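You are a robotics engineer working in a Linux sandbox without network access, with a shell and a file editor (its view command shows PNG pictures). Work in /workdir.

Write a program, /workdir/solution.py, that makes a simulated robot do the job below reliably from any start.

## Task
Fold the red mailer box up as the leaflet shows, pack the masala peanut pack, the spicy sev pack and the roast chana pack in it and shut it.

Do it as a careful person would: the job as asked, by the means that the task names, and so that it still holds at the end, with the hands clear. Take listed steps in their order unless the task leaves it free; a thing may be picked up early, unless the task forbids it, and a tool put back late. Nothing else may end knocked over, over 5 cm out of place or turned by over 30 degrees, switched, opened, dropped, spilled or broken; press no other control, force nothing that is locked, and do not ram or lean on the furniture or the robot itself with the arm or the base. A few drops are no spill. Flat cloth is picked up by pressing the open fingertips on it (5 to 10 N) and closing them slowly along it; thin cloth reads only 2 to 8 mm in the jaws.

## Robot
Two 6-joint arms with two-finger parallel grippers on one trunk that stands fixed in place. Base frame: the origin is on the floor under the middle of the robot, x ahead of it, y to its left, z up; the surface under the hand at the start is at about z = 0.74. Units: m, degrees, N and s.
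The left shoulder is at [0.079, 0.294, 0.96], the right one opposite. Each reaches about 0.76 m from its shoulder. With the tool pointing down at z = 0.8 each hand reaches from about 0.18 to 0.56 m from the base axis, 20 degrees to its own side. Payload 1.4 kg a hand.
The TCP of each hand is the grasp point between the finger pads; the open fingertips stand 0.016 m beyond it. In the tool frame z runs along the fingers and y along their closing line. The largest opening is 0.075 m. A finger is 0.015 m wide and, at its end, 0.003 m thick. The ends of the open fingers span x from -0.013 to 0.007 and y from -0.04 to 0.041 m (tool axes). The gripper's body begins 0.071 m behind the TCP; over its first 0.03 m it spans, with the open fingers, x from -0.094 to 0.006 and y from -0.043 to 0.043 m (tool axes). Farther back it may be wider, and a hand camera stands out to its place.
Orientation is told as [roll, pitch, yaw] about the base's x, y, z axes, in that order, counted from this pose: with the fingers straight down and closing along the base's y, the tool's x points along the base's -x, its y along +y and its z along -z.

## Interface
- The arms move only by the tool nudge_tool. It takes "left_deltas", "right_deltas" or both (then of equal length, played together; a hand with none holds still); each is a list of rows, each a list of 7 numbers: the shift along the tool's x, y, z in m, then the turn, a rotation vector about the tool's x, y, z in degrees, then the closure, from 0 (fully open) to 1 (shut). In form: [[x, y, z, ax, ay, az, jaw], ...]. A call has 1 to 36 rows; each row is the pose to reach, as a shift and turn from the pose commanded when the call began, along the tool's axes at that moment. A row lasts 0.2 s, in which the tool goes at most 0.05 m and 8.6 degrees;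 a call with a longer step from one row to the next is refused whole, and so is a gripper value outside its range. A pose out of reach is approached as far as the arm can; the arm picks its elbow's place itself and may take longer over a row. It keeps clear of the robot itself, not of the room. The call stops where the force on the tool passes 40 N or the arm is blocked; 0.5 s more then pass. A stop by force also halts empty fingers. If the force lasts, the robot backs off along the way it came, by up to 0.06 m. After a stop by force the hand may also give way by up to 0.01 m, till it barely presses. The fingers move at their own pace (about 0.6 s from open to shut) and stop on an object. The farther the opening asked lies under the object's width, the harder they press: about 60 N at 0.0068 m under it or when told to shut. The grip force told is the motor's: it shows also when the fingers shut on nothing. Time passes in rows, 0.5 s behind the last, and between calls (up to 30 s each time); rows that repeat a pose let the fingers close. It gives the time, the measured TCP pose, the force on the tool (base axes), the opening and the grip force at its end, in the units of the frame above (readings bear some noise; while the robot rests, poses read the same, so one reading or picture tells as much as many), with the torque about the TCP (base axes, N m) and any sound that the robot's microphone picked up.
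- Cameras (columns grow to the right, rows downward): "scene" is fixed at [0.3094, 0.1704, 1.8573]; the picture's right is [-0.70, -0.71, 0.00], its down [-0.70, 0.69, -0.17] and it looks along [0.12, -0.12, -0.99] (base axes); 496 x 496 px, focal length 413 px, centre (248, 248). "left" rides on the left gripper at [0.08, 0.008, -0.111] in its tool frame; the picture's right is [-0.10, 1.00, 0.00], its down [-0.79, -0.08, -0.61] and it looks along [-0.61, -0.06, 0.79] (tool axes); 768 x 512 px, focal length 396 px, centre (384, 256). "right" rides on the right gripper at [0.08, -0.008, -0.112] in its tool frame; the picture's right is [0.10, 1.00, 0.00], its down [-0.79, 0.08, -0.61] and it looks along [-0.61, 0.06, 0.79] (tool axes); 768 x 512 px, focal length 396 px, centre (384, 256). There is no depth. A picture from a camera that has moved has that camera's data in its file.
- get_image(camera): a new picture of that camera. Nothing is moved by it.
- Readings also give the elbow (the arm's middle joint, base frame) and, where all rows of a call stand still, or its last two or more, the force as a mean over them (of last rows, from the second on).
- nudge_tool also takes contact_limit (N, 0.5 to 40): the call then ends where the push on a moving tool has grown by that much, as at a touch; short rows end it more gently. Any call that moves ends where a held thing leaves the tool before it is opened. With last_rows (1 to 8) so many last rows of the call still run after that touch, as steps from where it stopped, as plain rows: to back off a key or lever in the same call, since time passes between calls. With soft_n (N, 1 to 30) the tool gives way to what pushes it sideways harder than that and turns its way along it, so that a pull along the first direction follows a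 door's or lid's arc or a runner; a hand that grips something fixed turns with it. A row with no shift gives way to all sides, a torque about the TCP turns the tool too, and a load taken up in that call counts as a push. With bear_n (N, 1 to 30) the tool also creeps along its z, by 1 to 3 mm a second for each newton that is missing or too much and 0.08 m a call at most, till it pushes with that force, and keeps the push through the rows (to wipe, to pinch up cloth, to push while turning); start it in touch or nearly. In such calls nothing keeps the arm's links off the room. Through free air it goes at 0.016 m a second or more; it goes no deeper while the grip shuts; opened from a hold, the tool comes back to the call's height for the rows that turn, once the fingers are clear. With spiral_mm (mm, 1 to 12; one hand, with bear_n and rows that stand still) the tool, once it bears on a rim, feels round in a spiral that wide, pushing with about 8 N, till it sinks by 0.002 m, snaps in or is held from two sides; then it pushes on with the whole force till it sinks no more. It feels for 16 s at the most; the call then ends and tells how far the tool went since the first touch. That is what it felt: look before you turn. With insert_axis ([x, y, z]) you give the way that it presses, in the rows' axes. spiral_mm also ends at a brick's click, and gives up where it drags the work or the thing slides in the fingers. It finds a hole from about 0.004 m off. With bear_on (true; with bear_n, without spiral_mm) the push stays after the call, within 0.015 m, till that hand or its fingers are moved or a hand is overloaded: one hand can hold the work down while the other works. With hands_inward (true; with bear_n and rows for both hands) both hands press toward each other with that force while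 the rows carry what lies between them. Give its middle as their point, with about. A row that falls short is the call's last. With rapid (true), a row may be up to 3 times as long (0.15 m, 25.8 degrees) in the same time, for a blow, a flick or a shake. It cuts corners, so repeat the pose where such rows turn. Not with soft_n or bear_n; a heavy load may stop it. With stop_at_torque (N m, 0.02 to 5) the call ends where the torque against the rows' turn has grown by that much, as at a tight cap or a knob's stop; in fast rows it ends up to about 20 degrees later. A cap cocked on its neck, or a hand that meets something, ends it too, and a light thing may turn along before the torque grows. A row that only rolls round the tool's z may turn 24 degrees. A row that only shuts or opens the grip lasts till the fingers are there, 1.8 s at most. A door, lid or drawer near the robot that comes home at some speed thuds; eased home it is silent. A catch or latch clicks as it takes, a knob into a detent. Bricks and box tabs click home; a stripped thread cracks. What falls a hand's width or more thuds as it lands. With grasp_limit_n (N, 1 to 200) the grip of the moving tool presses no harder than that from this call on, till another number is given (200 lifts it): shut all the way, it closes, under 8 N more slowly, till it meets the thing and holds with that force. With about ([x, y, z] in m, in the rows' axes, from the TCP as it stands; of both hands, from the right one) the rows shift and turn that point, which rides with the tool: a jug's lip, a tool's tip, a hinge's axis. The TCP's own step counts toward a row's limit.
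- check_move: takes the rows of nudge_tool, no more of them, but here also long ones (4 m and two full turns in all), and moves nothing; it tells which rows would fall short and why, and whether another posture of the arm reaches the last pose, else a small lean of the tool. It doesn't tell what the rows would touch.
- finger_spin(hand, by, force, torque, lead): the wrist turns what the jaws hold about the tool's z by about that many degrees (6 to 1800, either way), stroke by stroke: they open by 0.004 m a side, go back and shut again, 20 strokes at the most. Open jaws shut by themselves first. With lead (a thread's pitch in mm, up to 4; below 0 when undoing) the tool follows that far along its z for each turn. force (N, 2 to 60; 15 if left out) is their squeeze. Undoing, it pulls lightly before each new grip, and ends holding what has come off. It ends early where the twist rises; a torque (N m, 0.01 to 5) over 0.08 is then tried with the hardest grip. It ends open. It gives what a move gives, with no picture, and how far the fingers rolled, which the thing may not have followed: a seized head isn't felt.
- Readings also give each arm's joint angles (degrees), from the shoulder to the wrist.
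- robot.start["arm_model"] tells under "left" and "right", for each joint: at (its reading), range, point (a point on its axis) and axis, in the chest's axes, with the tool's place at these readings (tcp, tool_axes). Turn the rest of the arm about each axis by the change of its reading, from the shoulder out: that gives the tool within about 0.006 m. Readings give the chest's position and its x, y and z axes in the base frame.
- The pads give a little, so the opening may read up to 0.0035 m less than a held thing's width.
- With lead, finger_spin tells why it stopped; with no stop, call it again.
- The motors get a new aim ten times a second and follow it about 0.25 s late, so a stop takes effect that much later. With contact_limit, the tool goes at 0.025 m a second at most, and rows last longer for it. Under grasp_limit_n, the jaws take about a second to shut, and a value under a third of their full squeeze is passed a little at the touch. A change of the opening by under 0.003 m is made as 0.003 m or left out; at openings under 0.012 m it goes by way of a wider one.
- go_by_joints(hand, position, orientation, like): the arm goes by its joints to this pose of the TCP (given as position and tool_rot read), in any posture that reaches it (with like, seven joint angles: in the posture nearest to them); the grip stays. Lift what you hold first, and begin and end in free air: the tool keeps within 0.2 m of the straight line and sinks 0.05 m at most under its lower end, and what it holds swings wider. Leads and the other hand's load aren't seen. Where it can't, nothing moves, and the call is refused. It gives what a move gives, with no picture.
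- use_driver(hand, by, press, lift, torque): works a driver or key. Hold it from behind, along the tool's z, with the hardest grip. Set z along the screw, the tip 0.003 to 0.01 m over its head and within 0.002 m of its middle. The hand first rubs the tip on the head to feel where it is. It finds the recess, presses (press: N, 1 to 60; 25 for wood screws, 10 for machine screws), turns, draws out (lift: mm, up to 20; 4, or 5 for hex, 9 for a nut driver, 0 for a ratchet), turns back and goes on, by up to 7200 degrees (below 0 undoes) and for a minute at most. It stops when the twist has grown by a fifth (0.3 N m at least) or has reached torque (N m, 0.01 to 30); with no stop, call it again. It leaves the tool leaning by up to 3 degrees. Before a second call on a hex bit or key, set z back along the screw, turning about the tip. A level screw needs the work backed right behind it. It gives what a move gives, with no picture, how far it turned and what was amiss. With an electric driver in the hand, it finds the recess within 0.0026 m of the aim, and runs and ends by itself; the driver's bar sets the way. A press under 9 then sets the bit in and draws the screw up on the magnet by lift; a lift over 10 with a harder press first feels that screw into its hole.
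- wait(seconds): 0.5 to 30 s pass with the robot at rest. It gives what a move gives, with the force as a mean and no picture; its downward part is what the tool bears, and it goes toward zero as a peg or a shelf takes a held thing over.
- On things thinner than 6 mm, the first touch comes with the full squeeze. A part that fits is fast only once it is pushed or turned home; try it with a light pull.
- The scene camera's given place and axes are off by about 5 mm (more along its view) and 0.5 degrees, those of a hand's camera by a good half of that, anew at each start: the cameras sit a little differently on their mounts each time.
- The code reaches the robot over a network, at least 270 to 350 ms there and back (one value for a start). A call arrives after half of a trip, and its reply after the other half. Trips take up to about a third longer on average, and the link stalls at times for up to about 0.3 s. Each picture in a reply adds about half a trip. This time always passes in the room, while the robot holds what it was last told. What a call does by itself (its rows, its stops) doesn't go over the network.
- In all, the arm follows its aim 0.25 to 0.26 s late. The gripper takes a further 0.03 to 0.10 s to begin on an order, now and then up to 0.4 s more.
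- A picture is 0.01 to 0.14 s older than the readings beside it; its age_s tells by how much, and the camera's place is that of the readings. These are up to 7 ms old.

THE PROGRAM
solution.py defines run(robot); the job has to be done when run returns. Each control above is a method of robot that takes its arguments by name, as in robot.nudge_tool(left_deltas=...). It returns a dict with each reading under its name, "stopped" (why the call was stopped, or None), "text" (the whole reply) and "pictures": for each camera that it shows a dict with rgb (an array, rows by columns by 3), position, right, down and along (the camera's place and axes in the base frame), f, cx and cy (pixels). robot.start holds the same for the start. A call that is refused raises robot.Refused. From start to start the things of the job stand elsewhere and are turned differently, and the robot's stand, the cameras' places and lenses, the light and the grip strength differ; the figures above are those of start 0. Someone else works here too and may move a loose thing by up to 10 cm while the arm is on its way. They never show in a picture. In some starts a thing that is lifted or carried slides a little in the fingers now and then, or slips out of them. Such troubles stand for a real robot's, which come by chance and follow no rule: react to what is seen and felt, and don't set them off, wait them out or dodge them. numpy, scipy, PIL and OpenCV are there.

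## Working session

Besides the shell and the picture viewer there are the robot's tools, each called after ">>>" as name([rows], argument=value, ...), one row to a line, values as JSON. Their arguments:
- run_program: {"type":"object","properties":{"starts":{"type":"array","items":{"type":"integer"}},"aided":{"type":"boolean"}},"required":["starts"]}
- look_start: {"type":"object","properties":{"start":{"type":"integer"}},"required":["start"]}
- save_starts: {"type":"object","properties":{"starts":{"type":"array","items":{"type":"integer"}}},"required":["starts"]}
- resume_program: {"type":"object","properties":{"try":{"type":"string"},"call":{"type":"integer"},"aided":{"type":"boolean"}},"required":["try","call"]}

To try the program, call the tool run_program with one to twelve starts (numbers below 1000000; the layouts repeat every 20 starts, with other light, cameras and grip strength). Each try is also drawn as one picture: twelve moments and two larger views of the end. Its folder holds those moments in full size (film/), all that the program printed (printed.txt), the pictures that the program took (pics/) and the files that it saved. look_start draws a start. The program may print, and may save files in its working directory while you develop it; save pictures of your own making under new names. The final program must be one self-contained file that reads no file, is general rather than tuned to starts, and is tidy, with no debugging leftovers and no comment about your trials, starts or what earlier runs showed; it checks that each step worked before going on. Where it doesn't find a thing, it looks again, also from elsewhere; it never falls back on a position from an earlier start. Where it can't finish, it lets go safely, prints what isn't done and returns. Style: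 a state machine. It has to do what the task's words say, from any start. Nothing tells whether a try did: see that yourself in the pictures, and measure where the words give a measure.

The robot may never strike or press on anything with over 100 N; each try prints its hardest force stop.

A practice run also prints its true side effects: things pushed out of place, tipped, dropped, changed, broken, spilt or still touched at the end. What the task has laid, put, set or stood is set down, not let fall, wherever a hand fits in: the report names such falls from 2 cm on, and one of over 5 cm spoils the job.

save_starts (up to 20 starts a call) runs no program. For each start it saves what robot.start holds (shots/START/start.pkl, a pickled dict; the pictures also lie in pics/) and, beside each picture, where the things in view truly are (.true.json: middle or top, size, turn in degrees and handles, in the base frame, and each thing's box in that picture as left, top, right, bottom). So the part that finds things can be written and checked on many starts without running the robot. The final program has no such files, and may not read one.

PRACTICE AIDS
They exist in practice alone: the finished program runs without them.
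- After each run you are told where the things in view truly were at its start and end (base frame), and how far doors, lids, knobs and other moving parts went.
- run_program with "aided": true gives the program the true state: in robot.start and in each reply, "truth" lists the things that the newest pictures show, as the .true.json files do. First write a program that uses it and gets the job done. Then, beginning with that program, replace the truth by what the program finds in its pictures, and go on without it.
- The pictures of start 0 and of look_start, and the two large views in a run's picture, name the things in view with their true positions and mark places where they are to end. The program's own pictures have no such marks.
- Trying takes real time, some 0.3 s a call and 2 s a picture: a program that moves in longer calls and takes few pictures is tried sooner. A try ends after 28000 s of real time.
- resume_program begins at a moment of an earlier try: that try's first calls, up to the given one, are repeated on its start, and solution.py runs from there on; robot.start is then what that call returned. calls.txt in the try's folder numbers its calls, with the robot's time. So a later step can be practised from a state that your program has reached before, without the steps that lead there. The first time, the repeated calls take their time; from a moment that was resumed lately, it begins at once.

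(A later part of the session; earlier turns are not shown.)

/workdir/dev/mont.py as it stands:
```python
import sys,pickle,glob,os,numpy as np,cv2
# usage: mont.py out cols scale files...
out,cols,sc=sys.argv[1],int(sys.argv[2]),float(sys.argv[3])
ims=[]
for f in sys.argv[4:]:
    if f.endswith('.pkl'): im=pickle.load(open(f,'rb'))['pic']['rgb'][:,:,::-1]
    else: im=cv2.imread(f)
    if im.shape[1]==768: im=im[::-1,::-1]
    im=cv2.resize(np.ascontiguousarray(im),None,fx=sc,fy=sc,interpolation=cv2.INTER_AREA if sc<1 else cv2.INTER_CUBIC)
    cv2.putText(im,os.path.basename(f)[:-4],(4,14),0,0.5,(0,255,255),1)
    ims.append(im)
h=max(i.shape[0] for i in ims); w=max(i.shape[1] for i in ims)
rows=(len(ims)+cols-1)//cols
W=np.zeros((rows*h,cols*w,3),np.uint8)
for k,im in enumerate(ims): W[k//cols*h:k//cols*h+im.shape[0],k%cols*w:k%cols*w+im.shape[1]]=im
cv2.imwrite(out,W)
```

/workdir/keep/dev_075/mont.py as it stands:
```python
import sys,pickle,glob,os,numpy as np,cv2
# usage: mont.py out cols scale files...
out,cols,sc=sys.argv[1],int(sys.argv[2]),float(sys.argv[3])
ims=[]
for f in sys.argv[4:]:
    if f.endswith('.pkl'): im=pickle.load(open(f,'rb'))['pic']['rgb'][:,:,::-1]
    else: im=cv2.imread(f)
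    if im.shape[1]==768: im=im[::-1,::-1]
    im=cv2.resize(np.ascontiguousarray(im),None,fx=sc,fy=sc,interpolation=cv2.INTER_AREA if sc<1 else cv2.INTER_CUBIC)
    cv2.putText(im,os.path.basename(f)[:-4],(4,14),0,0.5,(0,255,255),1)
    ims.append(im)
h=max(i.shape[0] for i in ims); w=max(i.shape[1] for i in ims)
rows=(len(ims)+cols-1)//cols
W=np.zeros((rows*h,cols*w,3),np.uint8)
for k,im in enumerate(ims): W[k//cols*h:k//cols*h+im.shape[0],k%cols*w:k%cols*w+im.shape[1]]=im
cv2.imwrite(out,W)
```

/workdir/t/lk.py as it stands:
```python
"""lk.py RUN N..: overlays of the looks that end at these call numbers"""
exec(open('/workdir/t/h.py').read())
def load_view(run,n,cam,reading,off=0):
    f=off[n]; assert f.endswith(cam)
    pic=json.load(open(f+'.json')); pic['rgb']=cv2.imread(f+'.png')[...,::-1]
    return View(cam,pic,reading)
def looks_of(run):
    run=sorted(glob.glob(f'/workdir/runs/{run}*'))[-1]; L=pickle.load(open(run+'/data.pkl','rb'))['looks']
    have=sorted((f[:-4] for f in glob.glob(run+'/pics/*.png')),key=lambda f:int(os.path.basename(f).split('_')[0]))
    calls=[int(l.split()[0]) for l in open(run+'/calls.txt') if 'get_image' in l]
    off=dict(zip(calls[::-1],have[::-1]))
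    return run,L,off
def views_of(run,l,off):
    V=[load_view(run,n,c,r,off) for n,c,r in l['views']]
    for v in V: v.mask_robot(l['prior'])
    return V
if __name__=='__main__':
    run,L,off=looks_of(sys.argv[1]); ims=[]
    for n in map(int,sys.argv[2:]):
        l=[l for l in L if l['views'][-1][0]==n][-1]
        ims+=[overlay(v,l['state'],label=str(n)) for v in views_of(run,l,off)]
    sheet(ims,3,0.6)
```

```bash
cd /workdir && grep -n "fold_ear\|close_side\|STOP\|==" runs/131_start96/log.txt | cut -c1-230 | sed -n 1,70p
```

```text
1:== 0 find the blank #0 t0 real0
25:== 1 prop the lid up #26 t49 real46
105:== 2 fold the front wall #93 t161 real199
129:== 3 fold the back wall #118 t210 real258
156:== 3 fold the back wall #147 t276 real350
182:== 4 close the left side #175 t334 real420
196:m #193 hold_front:459/close_side:581 r at[-59 -55  37] e[2 0 4] w52
199:s #196 fold_ear:482/close_side:586 l at[107 151  55] e[ 1  1 -7] w0
200:m #197 fold_ear:483/close_side:586 l at[106  96  20] e[-1  1 -2] w0
201:m #198 fold_ear:484/close_side:586 l at[44 55 29] e[8 0 7] w0
202:m #199 fold_ear:485/close_side:586 l at[-25 142  42] e[-1  2 -5] w0
203:s #200 fold_ear:486/close_side:586 l at[ -1 209  75] e[-1 -1  0] w75
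204:L #202 fold_ear:487/close_side:586 sl 0.85 0.88 0.85 0.89 0.82 0.85 [413 206  11] d[-11.8   4.1   2. ] front80 Lbe85(90)~10 Rfe-14(-20)
205:s #203 fold_ear:482/close_side:587 l at[-101  173   62] e[-4 -2  0] w0
206:m #204 fold_ear:483/close_side:587 l at[-95 120  21] e[ 1  0 -1] w0
207:m #205 fold_ear:484/close_side:587 l at[-52  52  21] e[-16  -3  -1] w0
208:m #206 fold_ear:485/close_side:587 l at[ 24 142  48] e[0 1 1] w0
209:s #207 fold_ear:486/close_side:587 l at[ -1 209  72] e[-1 -1 -3] w75
210:L #209 fold_ear:487/close_side:587 sl 0.85 0.87 0.85 0.84 [413 206  11] d[-11.8   3.9   1.9] Lfe85(33)~10 Lbe86(90)~10 Rfe-14(-20)
211:s #210 straighten_walls:498/close_side:589 l at[ 87 151  44] e[-3  1 -1] w0
212:m #211 straighten_walls:499/close_side:589 l at[52 83 35] e[-8  7 -1] w0
213:m #212 straighten_walls:500/close_side:589 l at[ 40 189  67] e[ 0 -1 -3] w0
214:m #213 straighten_walls:501/close_side:589 r at[-58 -59  32] e[-2 -4 -4] w2
215:s #214 raise_side:513/close_side:592 l at[ 22 278  70] e[2 3 0] w0
216:m #215 raise_side:515/close_side:592 r at[-55 -66  48] e[3 1 6] w2
217:m #216 raise_side:516/close_side:592 l at[  1 206  28] e[1 1 0] w0
218:m #217 raise_side:517/close_side:592 r at[-59 -62  32] e[-1 -3  0] w2
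219:m #218 raise_side:518/close_side:592 l at[ -1  80 116] e[-1 -6 -2] w75
220:m #219 raise_side:520/close_side:592 l at[-9 45 79] e[-9  1 -6] w75
221:m #220 raise_side:521/close_side:592 l at[ 0 51 46] e[-8  7 -6] w72
222:m #221 roll_side:547/close_side:593 l at[ 5 76 10] e[-3 10 -1] w31
223:m #222 roll_side:550/close_side:593 l at[ 4 78  9] e[-4 -7 -1] w2
224:m #223 roll_side:552/close_side:593 l at[ 4 82 10] e[-4 -7 -2] w2
225:j #224 roll_side:554/close_side:593 l (16.0,) w16.2
227:== 99 back off #224 t447 real617
235:== 4 close the left side #234 t460 real642
238:m #238 hold_front:459/close_side:581 r at[-63 -52  35] e[-2  3  2] w52
241:s #241 fold_ear:482/close_side:586 l at[ 92 180  63] e[ 0 -1  1] w0
242:m #242 fold_ear:483/close_side:586 l at[ 92 129  21] e[ 0  3 -1] w0
243:m #243 fold_ear:484/close_side:586 l at[46 53 31] e[ 9 -1  9] w0
244:m #244 fold_ear:485/close_side:586 l at[-23 140  45] e[ 1  0 -2] w0
245:s #245 fold_ear:486/close_side:586 l at[  1 208  76] e[ 1 -2  1] w75
246:L #247 fold_ear:487/close_side:586 sl 0.73 0.84 [413 200   9] d[-12.3   4.8   1.3] Lfe98(28)~25 Lbe85(94)~10 Lt-4(23)~10 Li24(-1)~9 Rfe-14(-20)~10 Rbe-35~4
247:s #248 fold_ear:482/close_side:587 l at[-85 184  63] e[-2 -3  1] w0
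248:m #249 fold_ear:483/close_side:587 l at[-84 130  21] e[ 0 -2 -1] w0
249:m #250 fold_ear:484/close_side:587 l at[-56  52  23] e[-19  -3   1] w0
250:m #251 fold_ear:485/close_side:587 l at[ 23 137  48] e[-1 -4  1] w0
251:s #252 fold_ear:486/close_side:587 l at[  0 207  72] e[ 0 -3 -3] w75
252:L #254 fold_ear:487/close_side:587 sl 0.84 [412 200   9] d[-12.7   4.7   1.3] lid-23 tuck-9~5 Lfe85(29)~10 Lbe85(94)~10 Lt-3(23)~7 Li24(-1)~6 Rfe-14(-20)~10 Rbe-35~4
253:s #255 straighten_walls:498/close_side:589 l at[ 89 151  48] e[-1  1  3] w0
254:m #256 straighten_walls:499/close_side:589 l at[59 83 39] e[-1  7  3] w0
255:m #257 straighten_walls:500/close_side:589 l at[ 42 186  68] e[ 2 -4 -2] w0
256:m #258 straighten_walls:501/close_side:589 r at[-58 -58  30] e[-2 -5 -4] w2
257:s #259 raise_side:513/close_side:592 l at[ 20 276  70] e[0 1 0] w0
258:m #260 raise_side:515/close_side:592 r at[-54 -64  46] e[4 2 6] w2
259:m #261 raise_side:516/close_side:592 l at[  0 206  28] e[0 1 0] w0
260:m #262 raise_side:517/close_side:592 r at[-58 -61  31] e[ 0 -2  1] w2
261:m #263 raise_side:518/close_side:592 l at[ -2  80 119] e[-2 -6  1] w75
262:m #264 raise_side:520/close_side:592 l at[-10  45  78] e[-10   1  -7] w75
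263:m #265 raise_side:521/close_side:592 l at[-1 51 46] e[-9  7 -6] w72
264:m #266 roll_side:547/close_side:593 l at[ 4 76 10] e[-4 10 -1] w31
265:m #267 roll_side:550/close_side:593 l at[ 4 78 10] e[-4 -7  0] w2
266:m #268 roll_side:552/close_side:593 l at[ 4 83 10] e[-4 -7 -2] w2
267:j #269 roll_side:554/close_side:593 l (16.0,) w16.2
269:== 99 back off #269 t546 real784
```

```bash
cd /workdir && cat t/mont.py | head -30; sed -n 1,75p src/b_box.py
```

```text
import sys
from PIL import Image, ImageDraw
# mont.py RUN name1 name2 ... ; scene pictures are cropped round the box
run=sys.argv[1]; ims=[]
for n in sys.argv[2:]:
    if ':' in n: run,n=n.split(':')
    im=Image.open(f'/workdir/runs/{run}/pics/{n}.png')
    im=im.crop((110,130,335,280)).resize((576,384),Image.LANCZOS) if 'scene' in n else im.resize((576,384))
    ImageDraw.Draw(im).text((4,4),run+' '+n,fill=(0,0,255)); ims.append(im)
c=min(3,len(ims)); W=Image.new('RGB',(576*c,384*((len(ims)+c-1)//c)))
for i,im in enumerate(ims): W.paste(im,(576*(i%c),384*(i//c)))
W.save('/tmp/v.png')


# ----------------------------------------------------------------------------------------- box

CARD = 2.7
HALF_X, HALF_Y = 56.4, 93.2


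def cut_blank():
    """For each panel its parent, its crease (axis and place) and its outline in the flat blank."""
    def mirrored(half):
        return half + [(x, -y) for x, y in half[::-1]]

    notch = [(-121.6 + 10 * sind(a), 10 * cosd(a)) for a in (0, 25, 50, 75)]
    corner = [(264 + 25 * sind(a), 52 + 25 * cosd(a)) for a in (0, 22, 45, 68, 90)]
    panels = {
        'base': (None, None, mirrored([(-HALF_X, HALF_Y), (HALF_X, HALF_Y)])),
        'front': ('base', (0, -HALF_X), mirrored([(-HALF_X, 89.8), (-121.6, 89.8)] + notch)),
        'back': ('base', (0, HALF_X), mirrored([(HALF_X, 89.8), (121.7, 89.8)])),
        'lid': ('back', (0, 121.7), mirrored([(121.7, 81.6), (230.7, 81.6)])),
        'tuck': ('lid', (0, 230.7), mirrored([(230.7, 77)] + corner))}
    ear = [(60, 89.8), (60, 139), (63, 142), (104, 142), (117.3, 118), (119.5, 89.8)]
    wing = [(123, 81.6), (128, 100), (138, 113), (151, 124.5), (171, 137), (204, 137), (223.5, 81.6)]
    for side, s in SIDE.items():
        for name, parent, crease, outline in (
                ('front ear', 'front', 89.8, [(-x, y) for x, y in ear]),
                ('back ear', 'back', 89.8, ear),
                ('wing', 'lid', 81.6, wing),
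                ('outer', 'base', HALF_Y, [(-58.2, HALF_Y), (-58.2, 158.3), (58.2, 158.3), (58.2, HALF_Y)]),
                ('top', f'{side} outer', 158.3, [(-54, 158.3), (-54, 165.3), (54, 165.3), (54, 158.3)]),
                ('inner', f'{side} top', 165.3, [(-54, 165.3), (-51, 228.3), (51, 228.3), (54, 165.3)])):
            panels[f'{side} {name}'] = parent, (1, s * crease), [(x, s * y) for x, y in outline]
    return panels


def crease_of(name):
    """A point of the panel's crease in the flat blank, and the way from it into the panel."""
    axis, place = PANELS[name][1]
    out = np.eye(3)[axis] * np.sign(place)
    return out * abs(place) + EZ * CARD / 2, out


PANELS = cut_blank()
NAMES = list(PANELS)
CREASES = {name: (crease_of(name)[0], np.cross(crease_of(name)[1], EZ)) for name in NAMES[1:]}


def fold(angles):
    """For each panel the turn and shift that take its flat coordinates to the box frame."""
    frames = {'base': (np.eye(3), np.zeros(3))}
    for name, (point, axis) in CREASES.items():
        R, t = frames[PANELS[name][0]]
        bend = turn(axis * angles.get(name, 0))
        frames[name] = R @ bend, t + R @ (point - bend @ point)
    return frames


class Box:
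    """Where the box stands and how far each crease is folded."""

    def __init__(self, x, y, yaw):
        self.angles = dict.fromkeys(CREASES, 0.0)
        self.place(x, y, yaw)

    def place(self, x, y, yaw):
        self.pose, self.origin, self.R = vec(x, y, yaw), vec(x, y, TABLE), rot(EZ, yaw)

    def world(self, point):
        return self.origin + self.R @ vec(*point)

    def local(self, point):
        return self.R.T @ (point - self.origin)

    def panel(self, name, angles=()):
        """The frame of a panel, with some creases taken to be folded otherwise."""
```

```bash
cd /workdir && python - <<'E'
from PIL import Image
ims=[Image.open(f'runs/132_start96/pics/{n}_left.png').convert('RGB').resize((576,384)) for n in (246,248,250,252,254,258)]
W=Image.new('RGB',(576*3,384*2))
for i,im in enumerate(ims): W.paste(im,((i%3)*576,(i//3)*384))
W.save('/tmp/v.png')
E
```

```text
(no output)
```

View /tmp/v.png

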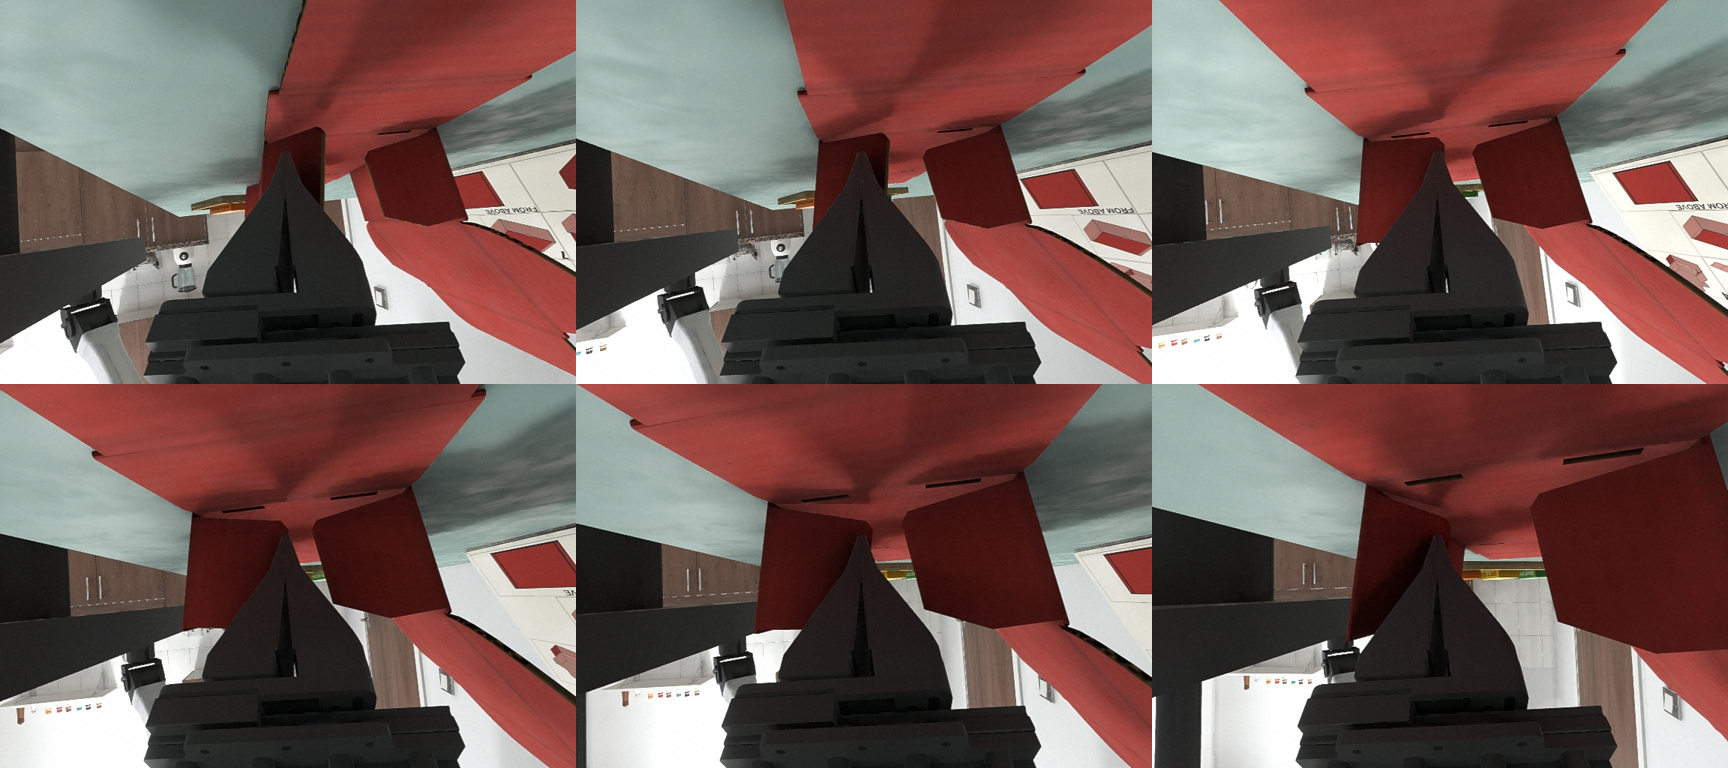

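```bash
cd /workdir && grep -n "def \|^class " src/c_see.py
```

```text
5:def chart_blank():
21:def carries(name, panel):
26:def corners(x, y, z):
51:def possible(state):
56:class View:
59:    def __init__(self, camera, picture, reading):
71:    def mounted(self, state):
76:    def eye(self, state, play=0):
84:    def pixels(self, points, eye):
88:    def rays(self, pixels, eye):
91:    def on_level(self, pixel, eye, z):
95:    def mask_robot(self, state):
113:    def shadow(self, outlines, eye):
121:    def cover(self, outlines, eye):
125:    def red_ends(self, pixels, ways, reach):
138:    def fingertip(self, near):
151:class Shape:
154:    def __init__(self, state):
162:    def outlines(self):
165:    def faces(self, at):
169:    def first_hit(self, at, rays):
176:    def edges(self, view, eye):
178:        def placed(flat):
201:    def twists(self):
210:def slide(way):
214:def twist(point, axis):
218:def pulls(view, eye, points, ways):
225:def mount_twists(eye):
229:def climb(score, start, spread, tries, rng):
247:class Eyes:
250:    def __init__(self, robot, arms, box):
258:    def take(self, camera):
263:    def expect(self, angles, doubt=15):
268:    def fix(self, angles):
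274:    def priors(self, slip, tilt):
287:    def free_fit(self, views, prior, spread):
298:    def best_fit(self, views, priors):
303:    def look(self, *cameras, slip=5, tilt=0.2):
315:    def find_blank(self, camera):
323:    def accept(self, views, fit, least):
336:    def search(self, view, state, reach, degrees):
350:    def guess(self, views, prior, spread):
358:        def score(state):
369:    def fit(self, views, prior, spread):
396:    def measure(self, view, shape, state, play, reach):
413:    def find_fingers(self, views):
439:def pack_spot(name, view, eye):
455:def pack_pose(name, view, eye):
463:    def misses(x):
477:def pack_in_box(name, view, eye, box):
```

```bash
cd /workdir && sed -n 1,55p src/c_see.py; sed -n 150,412p src/c_see.py
```

```text
# -------------------------------------------------------------------------------------- seeing

def chart_blank():
    """A map of the flat blank's panels, and points all round them: panel, place, way out, cut or not."""
    chart, rows = np.full((600, 600), -1, np.int32), []
    for k, outline in enumerate(OUTLINES):
        cv2.fillPoly(chart, [np.round((outline[:, :2] + 300) * 16).astype(np.int32)], k, shift=4)
    for k, outline in enumerate(OUTLINES):
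        ahead = np.roll(outline, -1, 0)
        up = EZ * np.sign(np.cross(outline, ahead).sum(0)[2])
        for a, b in zip(outline, ahead):
            n, out = int(np.linalg.norm(b - a) / 6), np.cross(unit(b - a), up)
            for p in a + np.outer((np.arange(n) + 0.5) / max(n, 1), b - a):
                x, y, _ = np.round(p + 2 * out + 300).astype(int)
                rows.append((k, p, out, chart[y, x] < 0))
    return chart, *map(np.array, zip(*rows))


def carries(name, panel):
    """Whether the panel moves with the crease of that name."""
    return panel is not None and (panel == name or carries(name, PANELS[panel][0]))


def corners(x, y, z):
    return np.array(np.meshgrid(x, y, z), float).reshape(3, -1).T


OUTLINES = [np.c_[outline, np.zeros(len(outline))] for _, _, outline in PANELS.values()]
CHART, RIM_PANEL, RIM, RIM_OUT, RIM_CUT = chart_blank()
CARRIED = np.array([[carries(name, panel) for name in CREASES] for panel in NAMES])
BALL = np.array([unit(v) for v in corners(*[(-1, 0, 1)] * 3) if v.any()])
FINGER = np.r_[corners((-6, 6), (0, 3), 16), corners(-80, (0, 8), -45), corners(6, (0, 24), -45),
               corners((-95, 6), (0, 24), -58)]
GRIPPER = (corners((-95, 8), (-46, 46), (-60, -88)), corners((-74, -14), (-30, 30), (-85, -195)),
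           np.r_[corners((66, 102), (-24, 24), (-133, -100)), corners(-15, (-6, 6), -120)])
FINGER_ENDS = np.array([(5, -39.5, 16), (5, 39.5, 16)])

# What a look estimates, as parts of one vector: each camera's seat on its mount (shift and turn),
# each arm's joint offsets, their play at that moment, the pose of the box and its creases.
MOUNT = {'scene': slice(0, 6), 'left': slice(6, 12), 'right': slice(12, 18)}
OFFSET = {'left': slice(18, 24), 'right': slice(24, 30)}
LASTING = 30
POSE, ANGLES = slice(30, 36), slice(36, 36 + len(CREASES))
PLAY = vec(0.3, 0.25, 0.3, 0.5, 0.5, 0.5)
DRIFT = np.diag(np.r_[np.zeros(18), PLAY, PLAY] ** 2) / 16
BEND_LIMITS = np.array([{'lid': (-70, 93), 'tuck': (-15, 125)}.get(name, (-60, 125)) for name in CREASES]).T


def possible(state):
    """The state with each crease kept to the angles at which it can rest."""
    return np.r_[state[:ANGLES.start], np.clip(state[ANGLES], *BEND_LIMITS), state[ANGLES.stop:]]



class Shape:
    """The panels of the box in the room, as a state vector has them."""

    def __init__(self, state):
        x, y, yaw, lift, roll, tip = state[POSE]
        frames = fold(dict(zip(CREASES, state[ANGLES]))).values()
        self.origin, self.R = vec(x, y, TABLE + lift), rot(EZ, yaw) @ turn(vec(roll, tip, 0))
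        self.heel = self.origin + rot(EZ, yaw) @ EX * HALF_X
        self.turns = self.R @ np.array([R for R, _ in frames])
        self.shifts = self.heel + (np.array([t for _, t in frames]) - EX * HALF_X) @ self.R.T

    def outlines(self):
        return [(flat + EZ * CARD / 2) @ R.T + t for flat, R, t in zip(OUTLINES, self.turns, self.shifts)]

    def faces(self, at):
        """The height, in the flat blank, of the face that each panel turns to this place."""
        return np.where(np.sum((at - self.shifts) * self.turns[:, :, 2], 1) > CARD / 2, CARD, 0)

    def first_hit(self, at, rays):
        """How far along each ray it first meets the card."""
        start, ways = np.einsum('kj,kji->ki', at - self.shifts, self.turns)[:, None], rays @ self.turns
        far = (self.faces(at)[:, None] - start[..., 2]) / (ways[..., 2] + 1e-9)
        x, y, _ = np.clip(np.round(start + far[..., None] * ways + 300), 0, 599).astype(int).transpose(2, 0, 1)
        return np.where((CHART[y, x] == np.arange(len(NAMES))[:, None]) & (far > 0), far, np.inf).min(0)

    def edges(self, view, eye):
        """The rim points where red should end in this view: panel, place, pixel and way out."""
        def placed(flat):
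            return np.einsum('nij,nj->ni', self.turns[RIM_PANEL], flat) + self.shifts[RIM_PANEL]

        face = np.outer(self.faces(eye[0])[RIM_PANEL], EZ)
        points = placed(RIM + face)
        pixels, depth = view.pixels(points, eye), (points - eye[0]) @ eye[1][:, 2]
        along, out, rim = (view.pixels(placed(RIM + to), eye) - pixels
                           for to in (face + np.cross(EZ, RIM_OUT), face + RIM_OUT, CARD * EZ - face))
        ways = along[:, ::-1] * (1, -1) / (np.linalg.norm(along, axis=1)[:, None] + 1e-9)
        ways *= np.sign(np.sum(out * ways, 1))[:, None]
        k = np.flatnonzero((depth > 30) & np.all((pixels > 4) & (pixels < 2 * view.centre - 4), 1))
        k = k[view.hidden[pixels[k, 1].astype(int), pixels[k, 0].astype(int)] == 0]
        cuts = k[RIM_CUT[k]]  # a brown cut edge close in front of a point would be taken for it
        veiled = (cdist(pixels[k], pixels[cuts]) < 4) & (depth[k, None] > depth[cuts] + 20)
        k = k[~veiled.any(1) & (np.linalg.norm(along[k], axis=1) > 0.15)]
        spread = np.sum(out * ways, 1)[k] + 0.02
        by = np.maximum(2.5, 1.6 * spread)
        within, beyond = (self.first_hit(eye[0], view.rays(pixels[k] + s * by[:, None] * ways[k], eye))
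                          for s in (-1, 1))
        cut_shows = RIM_CUT[k] & (np.sum(rim * ways, 1)[k] > 2) & (beyond > depth[k])
        k = k[(np.abs(within - depth[k]) < by / spread + 3) & (np.isinf(beyond) | cut_shows)]
        return RIM_PANEL[k], points[k], pixels[k], ways[k]

    def twists(self):
        """How the panels move with each number of the pose and with each crease."""
        turns = [twist(R @ point + t, R @ axis)
                 for (point, axis), R, t in zip(CREASES.values(), self.turns[1:], self.shifts[1:])]
        pose = [slide(EX), slide(EY), twist(self.origin, EZ), slide(EZ),
                twist(self.heel, self.R[:, 0]), twist(self.heel, self.R[:, 1])]
        return np.array(pose).T, np.array(turns).T


def slide(way):
    return np.r_[way, 0, 0, 0]


def twist(point, axis):
    return np.radians(np.r_[np.cross(point, axis), axis])


def pulls(view, eye, points, ways):
    """How far each point's pixel goes along its way for a unit slide or twist of the point."""
    seen = (points - eye[0]) @ eye[1]
    slope = np.c_[ways, -np.sum(ways * seen[:, :2], 1) / seen[:, 2]] * view.f / seen[:, 2:] @ eye[1].T
    return np.c_[slope, np.cross(points, slope)], view.f / seen[:, 2]


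def mount_twists(eye):
    return np.array([slide(axis) for axis in eye[1].T] + [twist(eye[0], axis) for axis in eye[1].T]).T


def climb(score, start, spread, tries, rng):
    """Improve a vector by random steps in one or two of its numbers at a time."""
    best, top = start, score(start)
    free = np.flatnonzero(spread)
    for _ in range(tries):
        trial, k = best.copy(), rng.choice(free, rng.integers(1, 3))
        trial[k] += rng.normal(size=len(k)) * spread[k] * rng.choice((0.15, 0.5, 1.5))
        value = score(trial)
        if value > top:
            best, top = trial, value
    return best


# The merit of a fit counts the red pixels that it covers and the edge points that it meets or misses.
Fit = namedtuple('Fit', 'match merit stray state covariance')
CLEARLY = 150


class Eyes:
    """Fits the folded blank to pictures, and learns on the way how cameras and joints are off."""

    def __init__(self, robot, arms, box):
        self.robot, self.arms, self.box = robot, arms, box
        self.rng = np.random.default_rng(0)
        self.errors = np.zeros(LASTING)
        hand_mount, joints = (3, 3, 5, 0.3, 0.3, 0.3), (1, 1, 1.3, 2.5, 2.5, 2.5)
        self.covariance = np.diag(np.r_[5, 5, 9, 0.5, 0.5, 0.5, hand_mount, hand_mount, joints, joints] ** 2)
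        self.doubt, self.expected, self.fixed, self.views = dict.fromkeys(CREASES, 0.3), {}, {}, {}

    def take(self, camera):
        view = View(camera, self.robot.get_image(camera=camera)['pictures'][camera], self.arms.reading)
        view.mask_robot(self.errors)
        return view

    def expect(self, angles, doubt=15):
        """Note where some creases should be after the coming moves, and by how much they may not be."""
        self.expected.update(angles)
        self.doubt.update(dict.fromkeys(angles, doubt))

    def fix(self, angles):
        """Note creases that are locked for good."""
        self.fixed.update(angles)
        self.box.angles.update(angles)
        self.expect(angles, 0.5)

    def priors(self, slip, tilt):
        """State and spread as expected; after a big fold also as if it had come off by half or not at all."""
        seen, hoped, doubt = (vec(*values.values()) for values in (
            self.box.angles, {**self.box.angles, **self.expected}, self.doubt))
        shapes, change = [(hoped, doubt)], np.abs(hoped - seen)
        if change.max() > 40:
            shapes += [(angles, np.maximum(doubt, 25 * (change > 10))) for angles in ((seen + hoped) / 2, seen)]
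        for angles, doubt in shapes:
            back = angles[list(CREASES).index('back')]
            tip = back / 2 * (4 < back < 45)  # the lid's weight may tip the box onto its back wall
            yield (np.r_[self.errors, self.box.pose, 0, 0, tip, angles],
                   np.r_[slip, slip, slip / 2, tilt, tilt, max(tilt, 1.4 * tip), doubt])

    def free_fit(self, views, prior, spread):
        """Fit, and set panels free whose edges are not where they should be, as long as that helps."""
        best, loose = self.fit(views, prior, spread), [name not in self.fixed for name in CREASES]
        while (freedom := (20 * best.stray[1:] + 10 * CARRIED[best.stray].any(0)) * loose).any():
            spread = np.maximum(spread, np.r_[np.zeros(6), freedom])
            fit = self.fit(views, prior, spread)
            if fit.merit < best.merit + CLEARLY or fit.match < best.match:
                break
            best = fit
        return best

    def best_fit(self, views, priors):
        """The fit from the first prior, unless another one is clearly better."""
        first, *others = (self.free_fit(views, *prior) for prior in priors)
        return max([first] + [fit for fit in others if fit.merit > first.merit + CLEARLY], key=lambda fit: fit.merit)

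    def look(self, *cameras, slip=5, tilt=0.2):
        """Bring the box up to date, and return how far it was from where it was taken to be."""
        views, before = [self.take(camera) for camera in cameras], self.box.pose
        fit = self.best_fit(views, self.priors(slip, tilt))
        if fit.match < 0.65:
            if 'scene' not in cameras:
                views.insert(0, self.take('scene'))
            moved = [(self.search(views[0], prior, 140, 45), spread) for prior, spread in self.priors(8, tilt)]
            fit = self.best_fit(views, [*self.priors(slip, tilt), *moved])
        self.accept(views, fit, 0.45)
        return np.linalg.norm((self.box.pose - before) * (1, 1, 2))

    def find_blank(self, camera):
        """Find the flat blank anywhere in a camera's picture."""
        view, (prior, spread) = self.take(camera), next(self.priors(8, 0.1))
        prior[POSE][:2] = 400, 170
        for reach in (500, 60):
            prior = self.search(view, prior, reach, 180)
        self.accept([view], self.fit([view], prior, spread), 0.6)

    def accept(self, views, fit, least):
        if fit.match < least:
            raise Trouble('the box is not to be made out')
        self.errors, self.covariance = fit.state[:LASTING], fit.covariance[:LASTING, :LASTING] + DRIFT
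        self.expected, self.views = {}, {view.camera: view for view in views}
        for view, play in zip(views, fit.state[ANGLES.stop:].reshape(-1, 6)):
            if view.camera in HANDS:
                self.arms.offset[view.camera] = fit.state[OFFSET[view.camera]] + play
        self.box.place(*fit.state[POSE][:3])
        for name, angle, doubt in zip(CREASES, fit.state[ANGLES], np.diag(fit.covariance)[ANGLES] ** 0.5):
            self.box.angles[name] = self.fixed.get(name, angle)
            self.doubt[name] = max(doubt, min(self.doubt[name], 3))

    def search(self, view, state, reach, degrees):
        """The state with the box shifted and turned to where it covers the red best."""
        eye, place, found = view.eye(state), vec(*state[POSE][:2], TABLE), []
        margin = int(reach * view.f / np.linalg.norm(place - eye[0]) / view.scale)
        weight, middle = np.pad(view.weight, margin), view.pixels(place, eye)
        for yaw in np.arange(-degrees, degrees + 1, 5):
            trial = state.copy()
            trial[POSE][2] = (trial[POSE][2] + yaw + 180) % 360 - 180
            shadow = view.shadow(Shape(trial).outlines(), eye).astype(np.float32)
            shift = np.subtract(cv2.minMaxLoc(cv2.matchTemplate(weight, shadow, cv2.TM_CCORR))[3], margin)
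            trial[POSE][:2] = view.on_level(middle + shift * view.scale, eye, TABLE)[:2]
            found.append((view.cover(Shape(trial).outlines(), eye), trial))
        return max(found, key=lambda result: result[0])[1]

    def guess(self, views, prior, spread):
        """A rough state, from the red areas alone."""
        unsure = np.r_[np.diag(self.covariance) ** 0.5, spread]
        unsure[:OFFSET['left'].start] = 0
        for hand in set(HANDS) - {view.camera for view in views}:
            unsure[OFFSET[hand]] = 0
        unsure[unsure < 1] = 0

        def score(state):
            outlines = Shape(possible(state)).outlines()
            strain = np.sum(np.log1p(((state - prior) / np.maximum(unsure, 1)) ** 2 / 2))
            return sum(view.cover(outlines, view.eye(state)) for view in views) - 16 * strain

        state = climb(score, prior, unsure, 400, self.rng)
        for k in ANGLES.start + np.flatnonzero(unsure[ANGLES] > 9):
            angles = prior[k] + unsure[k] * np.linspace(-3, 3, 31)
            state = max([state] + [np.r_[state[:k], angle, state[k + 1:]] for angle in angles], key=score)
        return possible(climb(score, state, unsure, 300, self.rng))

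    def fit(self, views, prior, spread):
        """Move the model's edges onto those in the pictures; the share that gets there is the match."""
        size, plays = len(prior), np.zeros(6 * len(views))
        state, prior = np.r_[self.guess(views, prior, spread), plays], np.r_[prior, plays]
        known = np.diag(np.r_[np.ones(LASTING), spread, np.tile(PLAY, len(views))] ** -2.0)
        known[:LASTING, :LASTING] = np.linalg.inv(self.covariance)
        damping = np.zeros(len(state))
        damping[ANGLES] = 0.02
        for reach in (20, 14, 10, 7, 5, 4, 4):
            shape = Shape(state)
            found = [self.measure(view, shape, state, slice(size + 6 * k, size + 6 * k + 6), reach)
                     for k, view in enumerate(views)]
            panel, slopes, misses, noise, clear = map(np.concatenate, zip(*found))
            step = np.zeros(len(state))
            for slack in (4, 4, 2, 1, 1, 1):
                left = (misses - slopes @ step) / noise
                weight = clear / (3 * noise * (1 + (left / slack) ** 2)) ** 2
                information = known + slopes.T @ (weight[:, None] * slopes)
                step = np.linalg.solve(information + np.diag(damping),
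                                       slopes.T @ (weight * misses) + known @ (prior - state))
            state = possible(state + step)
        outlines, plays, met = Shape(state).outlines(), state[size:].reshape(-1, 6), clear & (np.abs(left) < 2)
        cover = sum(view.cover(outlines, view.eye(state, play)) for view, play in zip(views, plays))
        stray = np.bincount(panel, 0.4 - met, len(NAMES)) > 2
        return Fit(met.sum() / max(len(met), 30), cover + np.where(met, 6, -3).sum(), stray, state,
                   np.linalg.inv(information))

    def measure(self, view, shape, state, play, reach):
        """For each expected edge in a view: its panel, slopes by the state, miss, noise, and if it is clear."""
        eye = view.eye(state, state[play])
        panel, points, pixels, ways = shape.edges(view, eye)
        pull, zoom = pulls(view, eye, points, ways)
        slopes = np.zeros((len(panel), len(state)))
        of_pose, of_creases = shape.twists()
        slopes[:, POSE], slopes[:, ANGLES] = pull @ of_pose, pull @ of_creases * CARRIED[panel]
        slopes[:, MOUNT[view.camera]] = -pull @ mount_twists(eye)
        if view.camera in HANDS:
            joints = forward(view.camera, read_joints(view.reading, view.camera))[2:]
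            slopes[:, play] = slopes[:, OFFSET[view.camera]] = -pull @ np.array([*map(twist, *joints)]).T
        else:
            reach = max(3, reach // 3)
        misses, clear = view.red_ends(pixels, ways, reach)
        return panel, slopes, misses, np.hypot(max(0.6, reach / 5), 0.5 * zoom), clear
```

```bash
cd /workdir && ls runs/131_start96/pics | grep png | tr '\n' ' ' | cut -c1-1500; echo; sed -n 200,215p runs/131_start96/calls.txt | cut -c1-120; cat t/refit.py | head -50
```

```text
000_left.png 000_right.png 000_scene.png 004_scene.png 006_left.png 009_left.png 012_left.png 014_left.png 019_right.png 022_right.png 024_right.png 027_right.png 030_scene.png 031_left.png 032_right.png 035_scene.png 036_left.png 044_scene.png 045_left.png 047_scene.png 048_left.png 056_scene.png 057_left.png 059_scene.png 060_left.png 068_scene.png 069_left.png 071_scene.png 072_left.png 079_scene.png 080_left.png 082_scene.png 083_left.png 084_right.png 086_scene.png 087_right.png 098_scene.png 099_left.png 109_scene.png 110_left.png 111_right.png 113_scene.png 114_left.png 138_scene.png 139_left.png 140_right.png 144_scene.png 145_right.png 152_scene.png 153_left.png 171_scene.png 172_left.png 173_right.png 177_scene.png 178_right.png 184_scene.png 185_left.png 201_scene.png 202_left.png 203_right.png 205_scene.png 206_left.png 210_scene.png 211_right.png 215_scene.png 216_left.png 217_right.png 219_scene.png 220_right.png 230_scene.png 231_left.png 237_scene.png 238_left.png 263_scene.png 264_left.png 265_right.png 267_scene.png 268_right.png 277_scene.png 278_left.png 284_scene.png 285_left.png 309_scene.png 310_left.png 311_right.png 

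200 391.1 s nudge_tool
201 391.4 s get_image
202 391.9 s get_image
203 398.9 s nudge_tool
204 400.6 s nudge_tool
205 404.4 s nudge_tool
206 406.7 s nudge_tool
207 408.2 s nudge_tool
208 408.5 s get_image
209 409.0 s get_image
210 416.3 s nudge_tool
211 418.8 s nudge_tool
212 421.6 s nudge_tool
213 422.8 s nudge_tool
214 424.2 s nudge_tool
215 427.0 s nudge_tool
"""refit.py RUN [n..]: best_fit on the stored priors; prints what changes"""
exec(open('/workdir/t/lk.py').read().split("if __name__")[0])
import multiprocessing as mp
def one(job):
    run,ls,off=job; V=views_of(run,ls[0],off); r,a,b,E=still(0); E.covariance=ls[0]["cov"]; E.fixed={k:v for k,v,s in zip(CREASES,ls[0]["prior"][ANGLES],ls[0]["spread"][6:]) if s==0.5}; log=[]; f0=E.fit
    def fit(*a): f=f0(*a); log.append((round(f.merit),round(f.match,2))); return f
    E.fit=fit; t=time.process_time(); f=E.best_fit(V,[(l['prior'],l['spread']) for l in ls if len(l['views'])==len(V)][:3]); return f,log,time.process_time()-t
if __name__=='__main__':
    run,L,off=looks_of(sys.argv[1]); G={}
    for l in L:
        if not sys.argv[2:] or str(l['views'][-1][0]) in sys.argv[2:]: G.setdefault(l['views'][-1][0],[]).append(l)
    with mp.Pool(2) as p: R=p.map(one,[(run,ls,off) for ls in G.values()])
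    for (n,ls),(f,log,t) in zip(G.items(),R):
        ang,b=ls[0]['truth']; bad=[f'{k}:{v:.0f}({ang[k]:.0f})' for k,v in zip(CREASES,f.state[ANGLES]) if k in ang and abs(v-ang[k])>(14 if 'ear' in k or 'top' in k or 'inner' in k else 5)]
        if bad or len(log)>len(ls) or sys.argv[2:]: print(n,ls[0]['tag'][:10],' '.join(f'{c}/{m:.2f}' for c,m in log),'' if b is None else f.state[POSE][:3]-b[:3],*bad)
```

```bash
cd /workdir && python t/mont.py 131_start96 231_left 238_left 237_scene 278_left 285_left 132_start96:263_left
```

```text
(no output)
```

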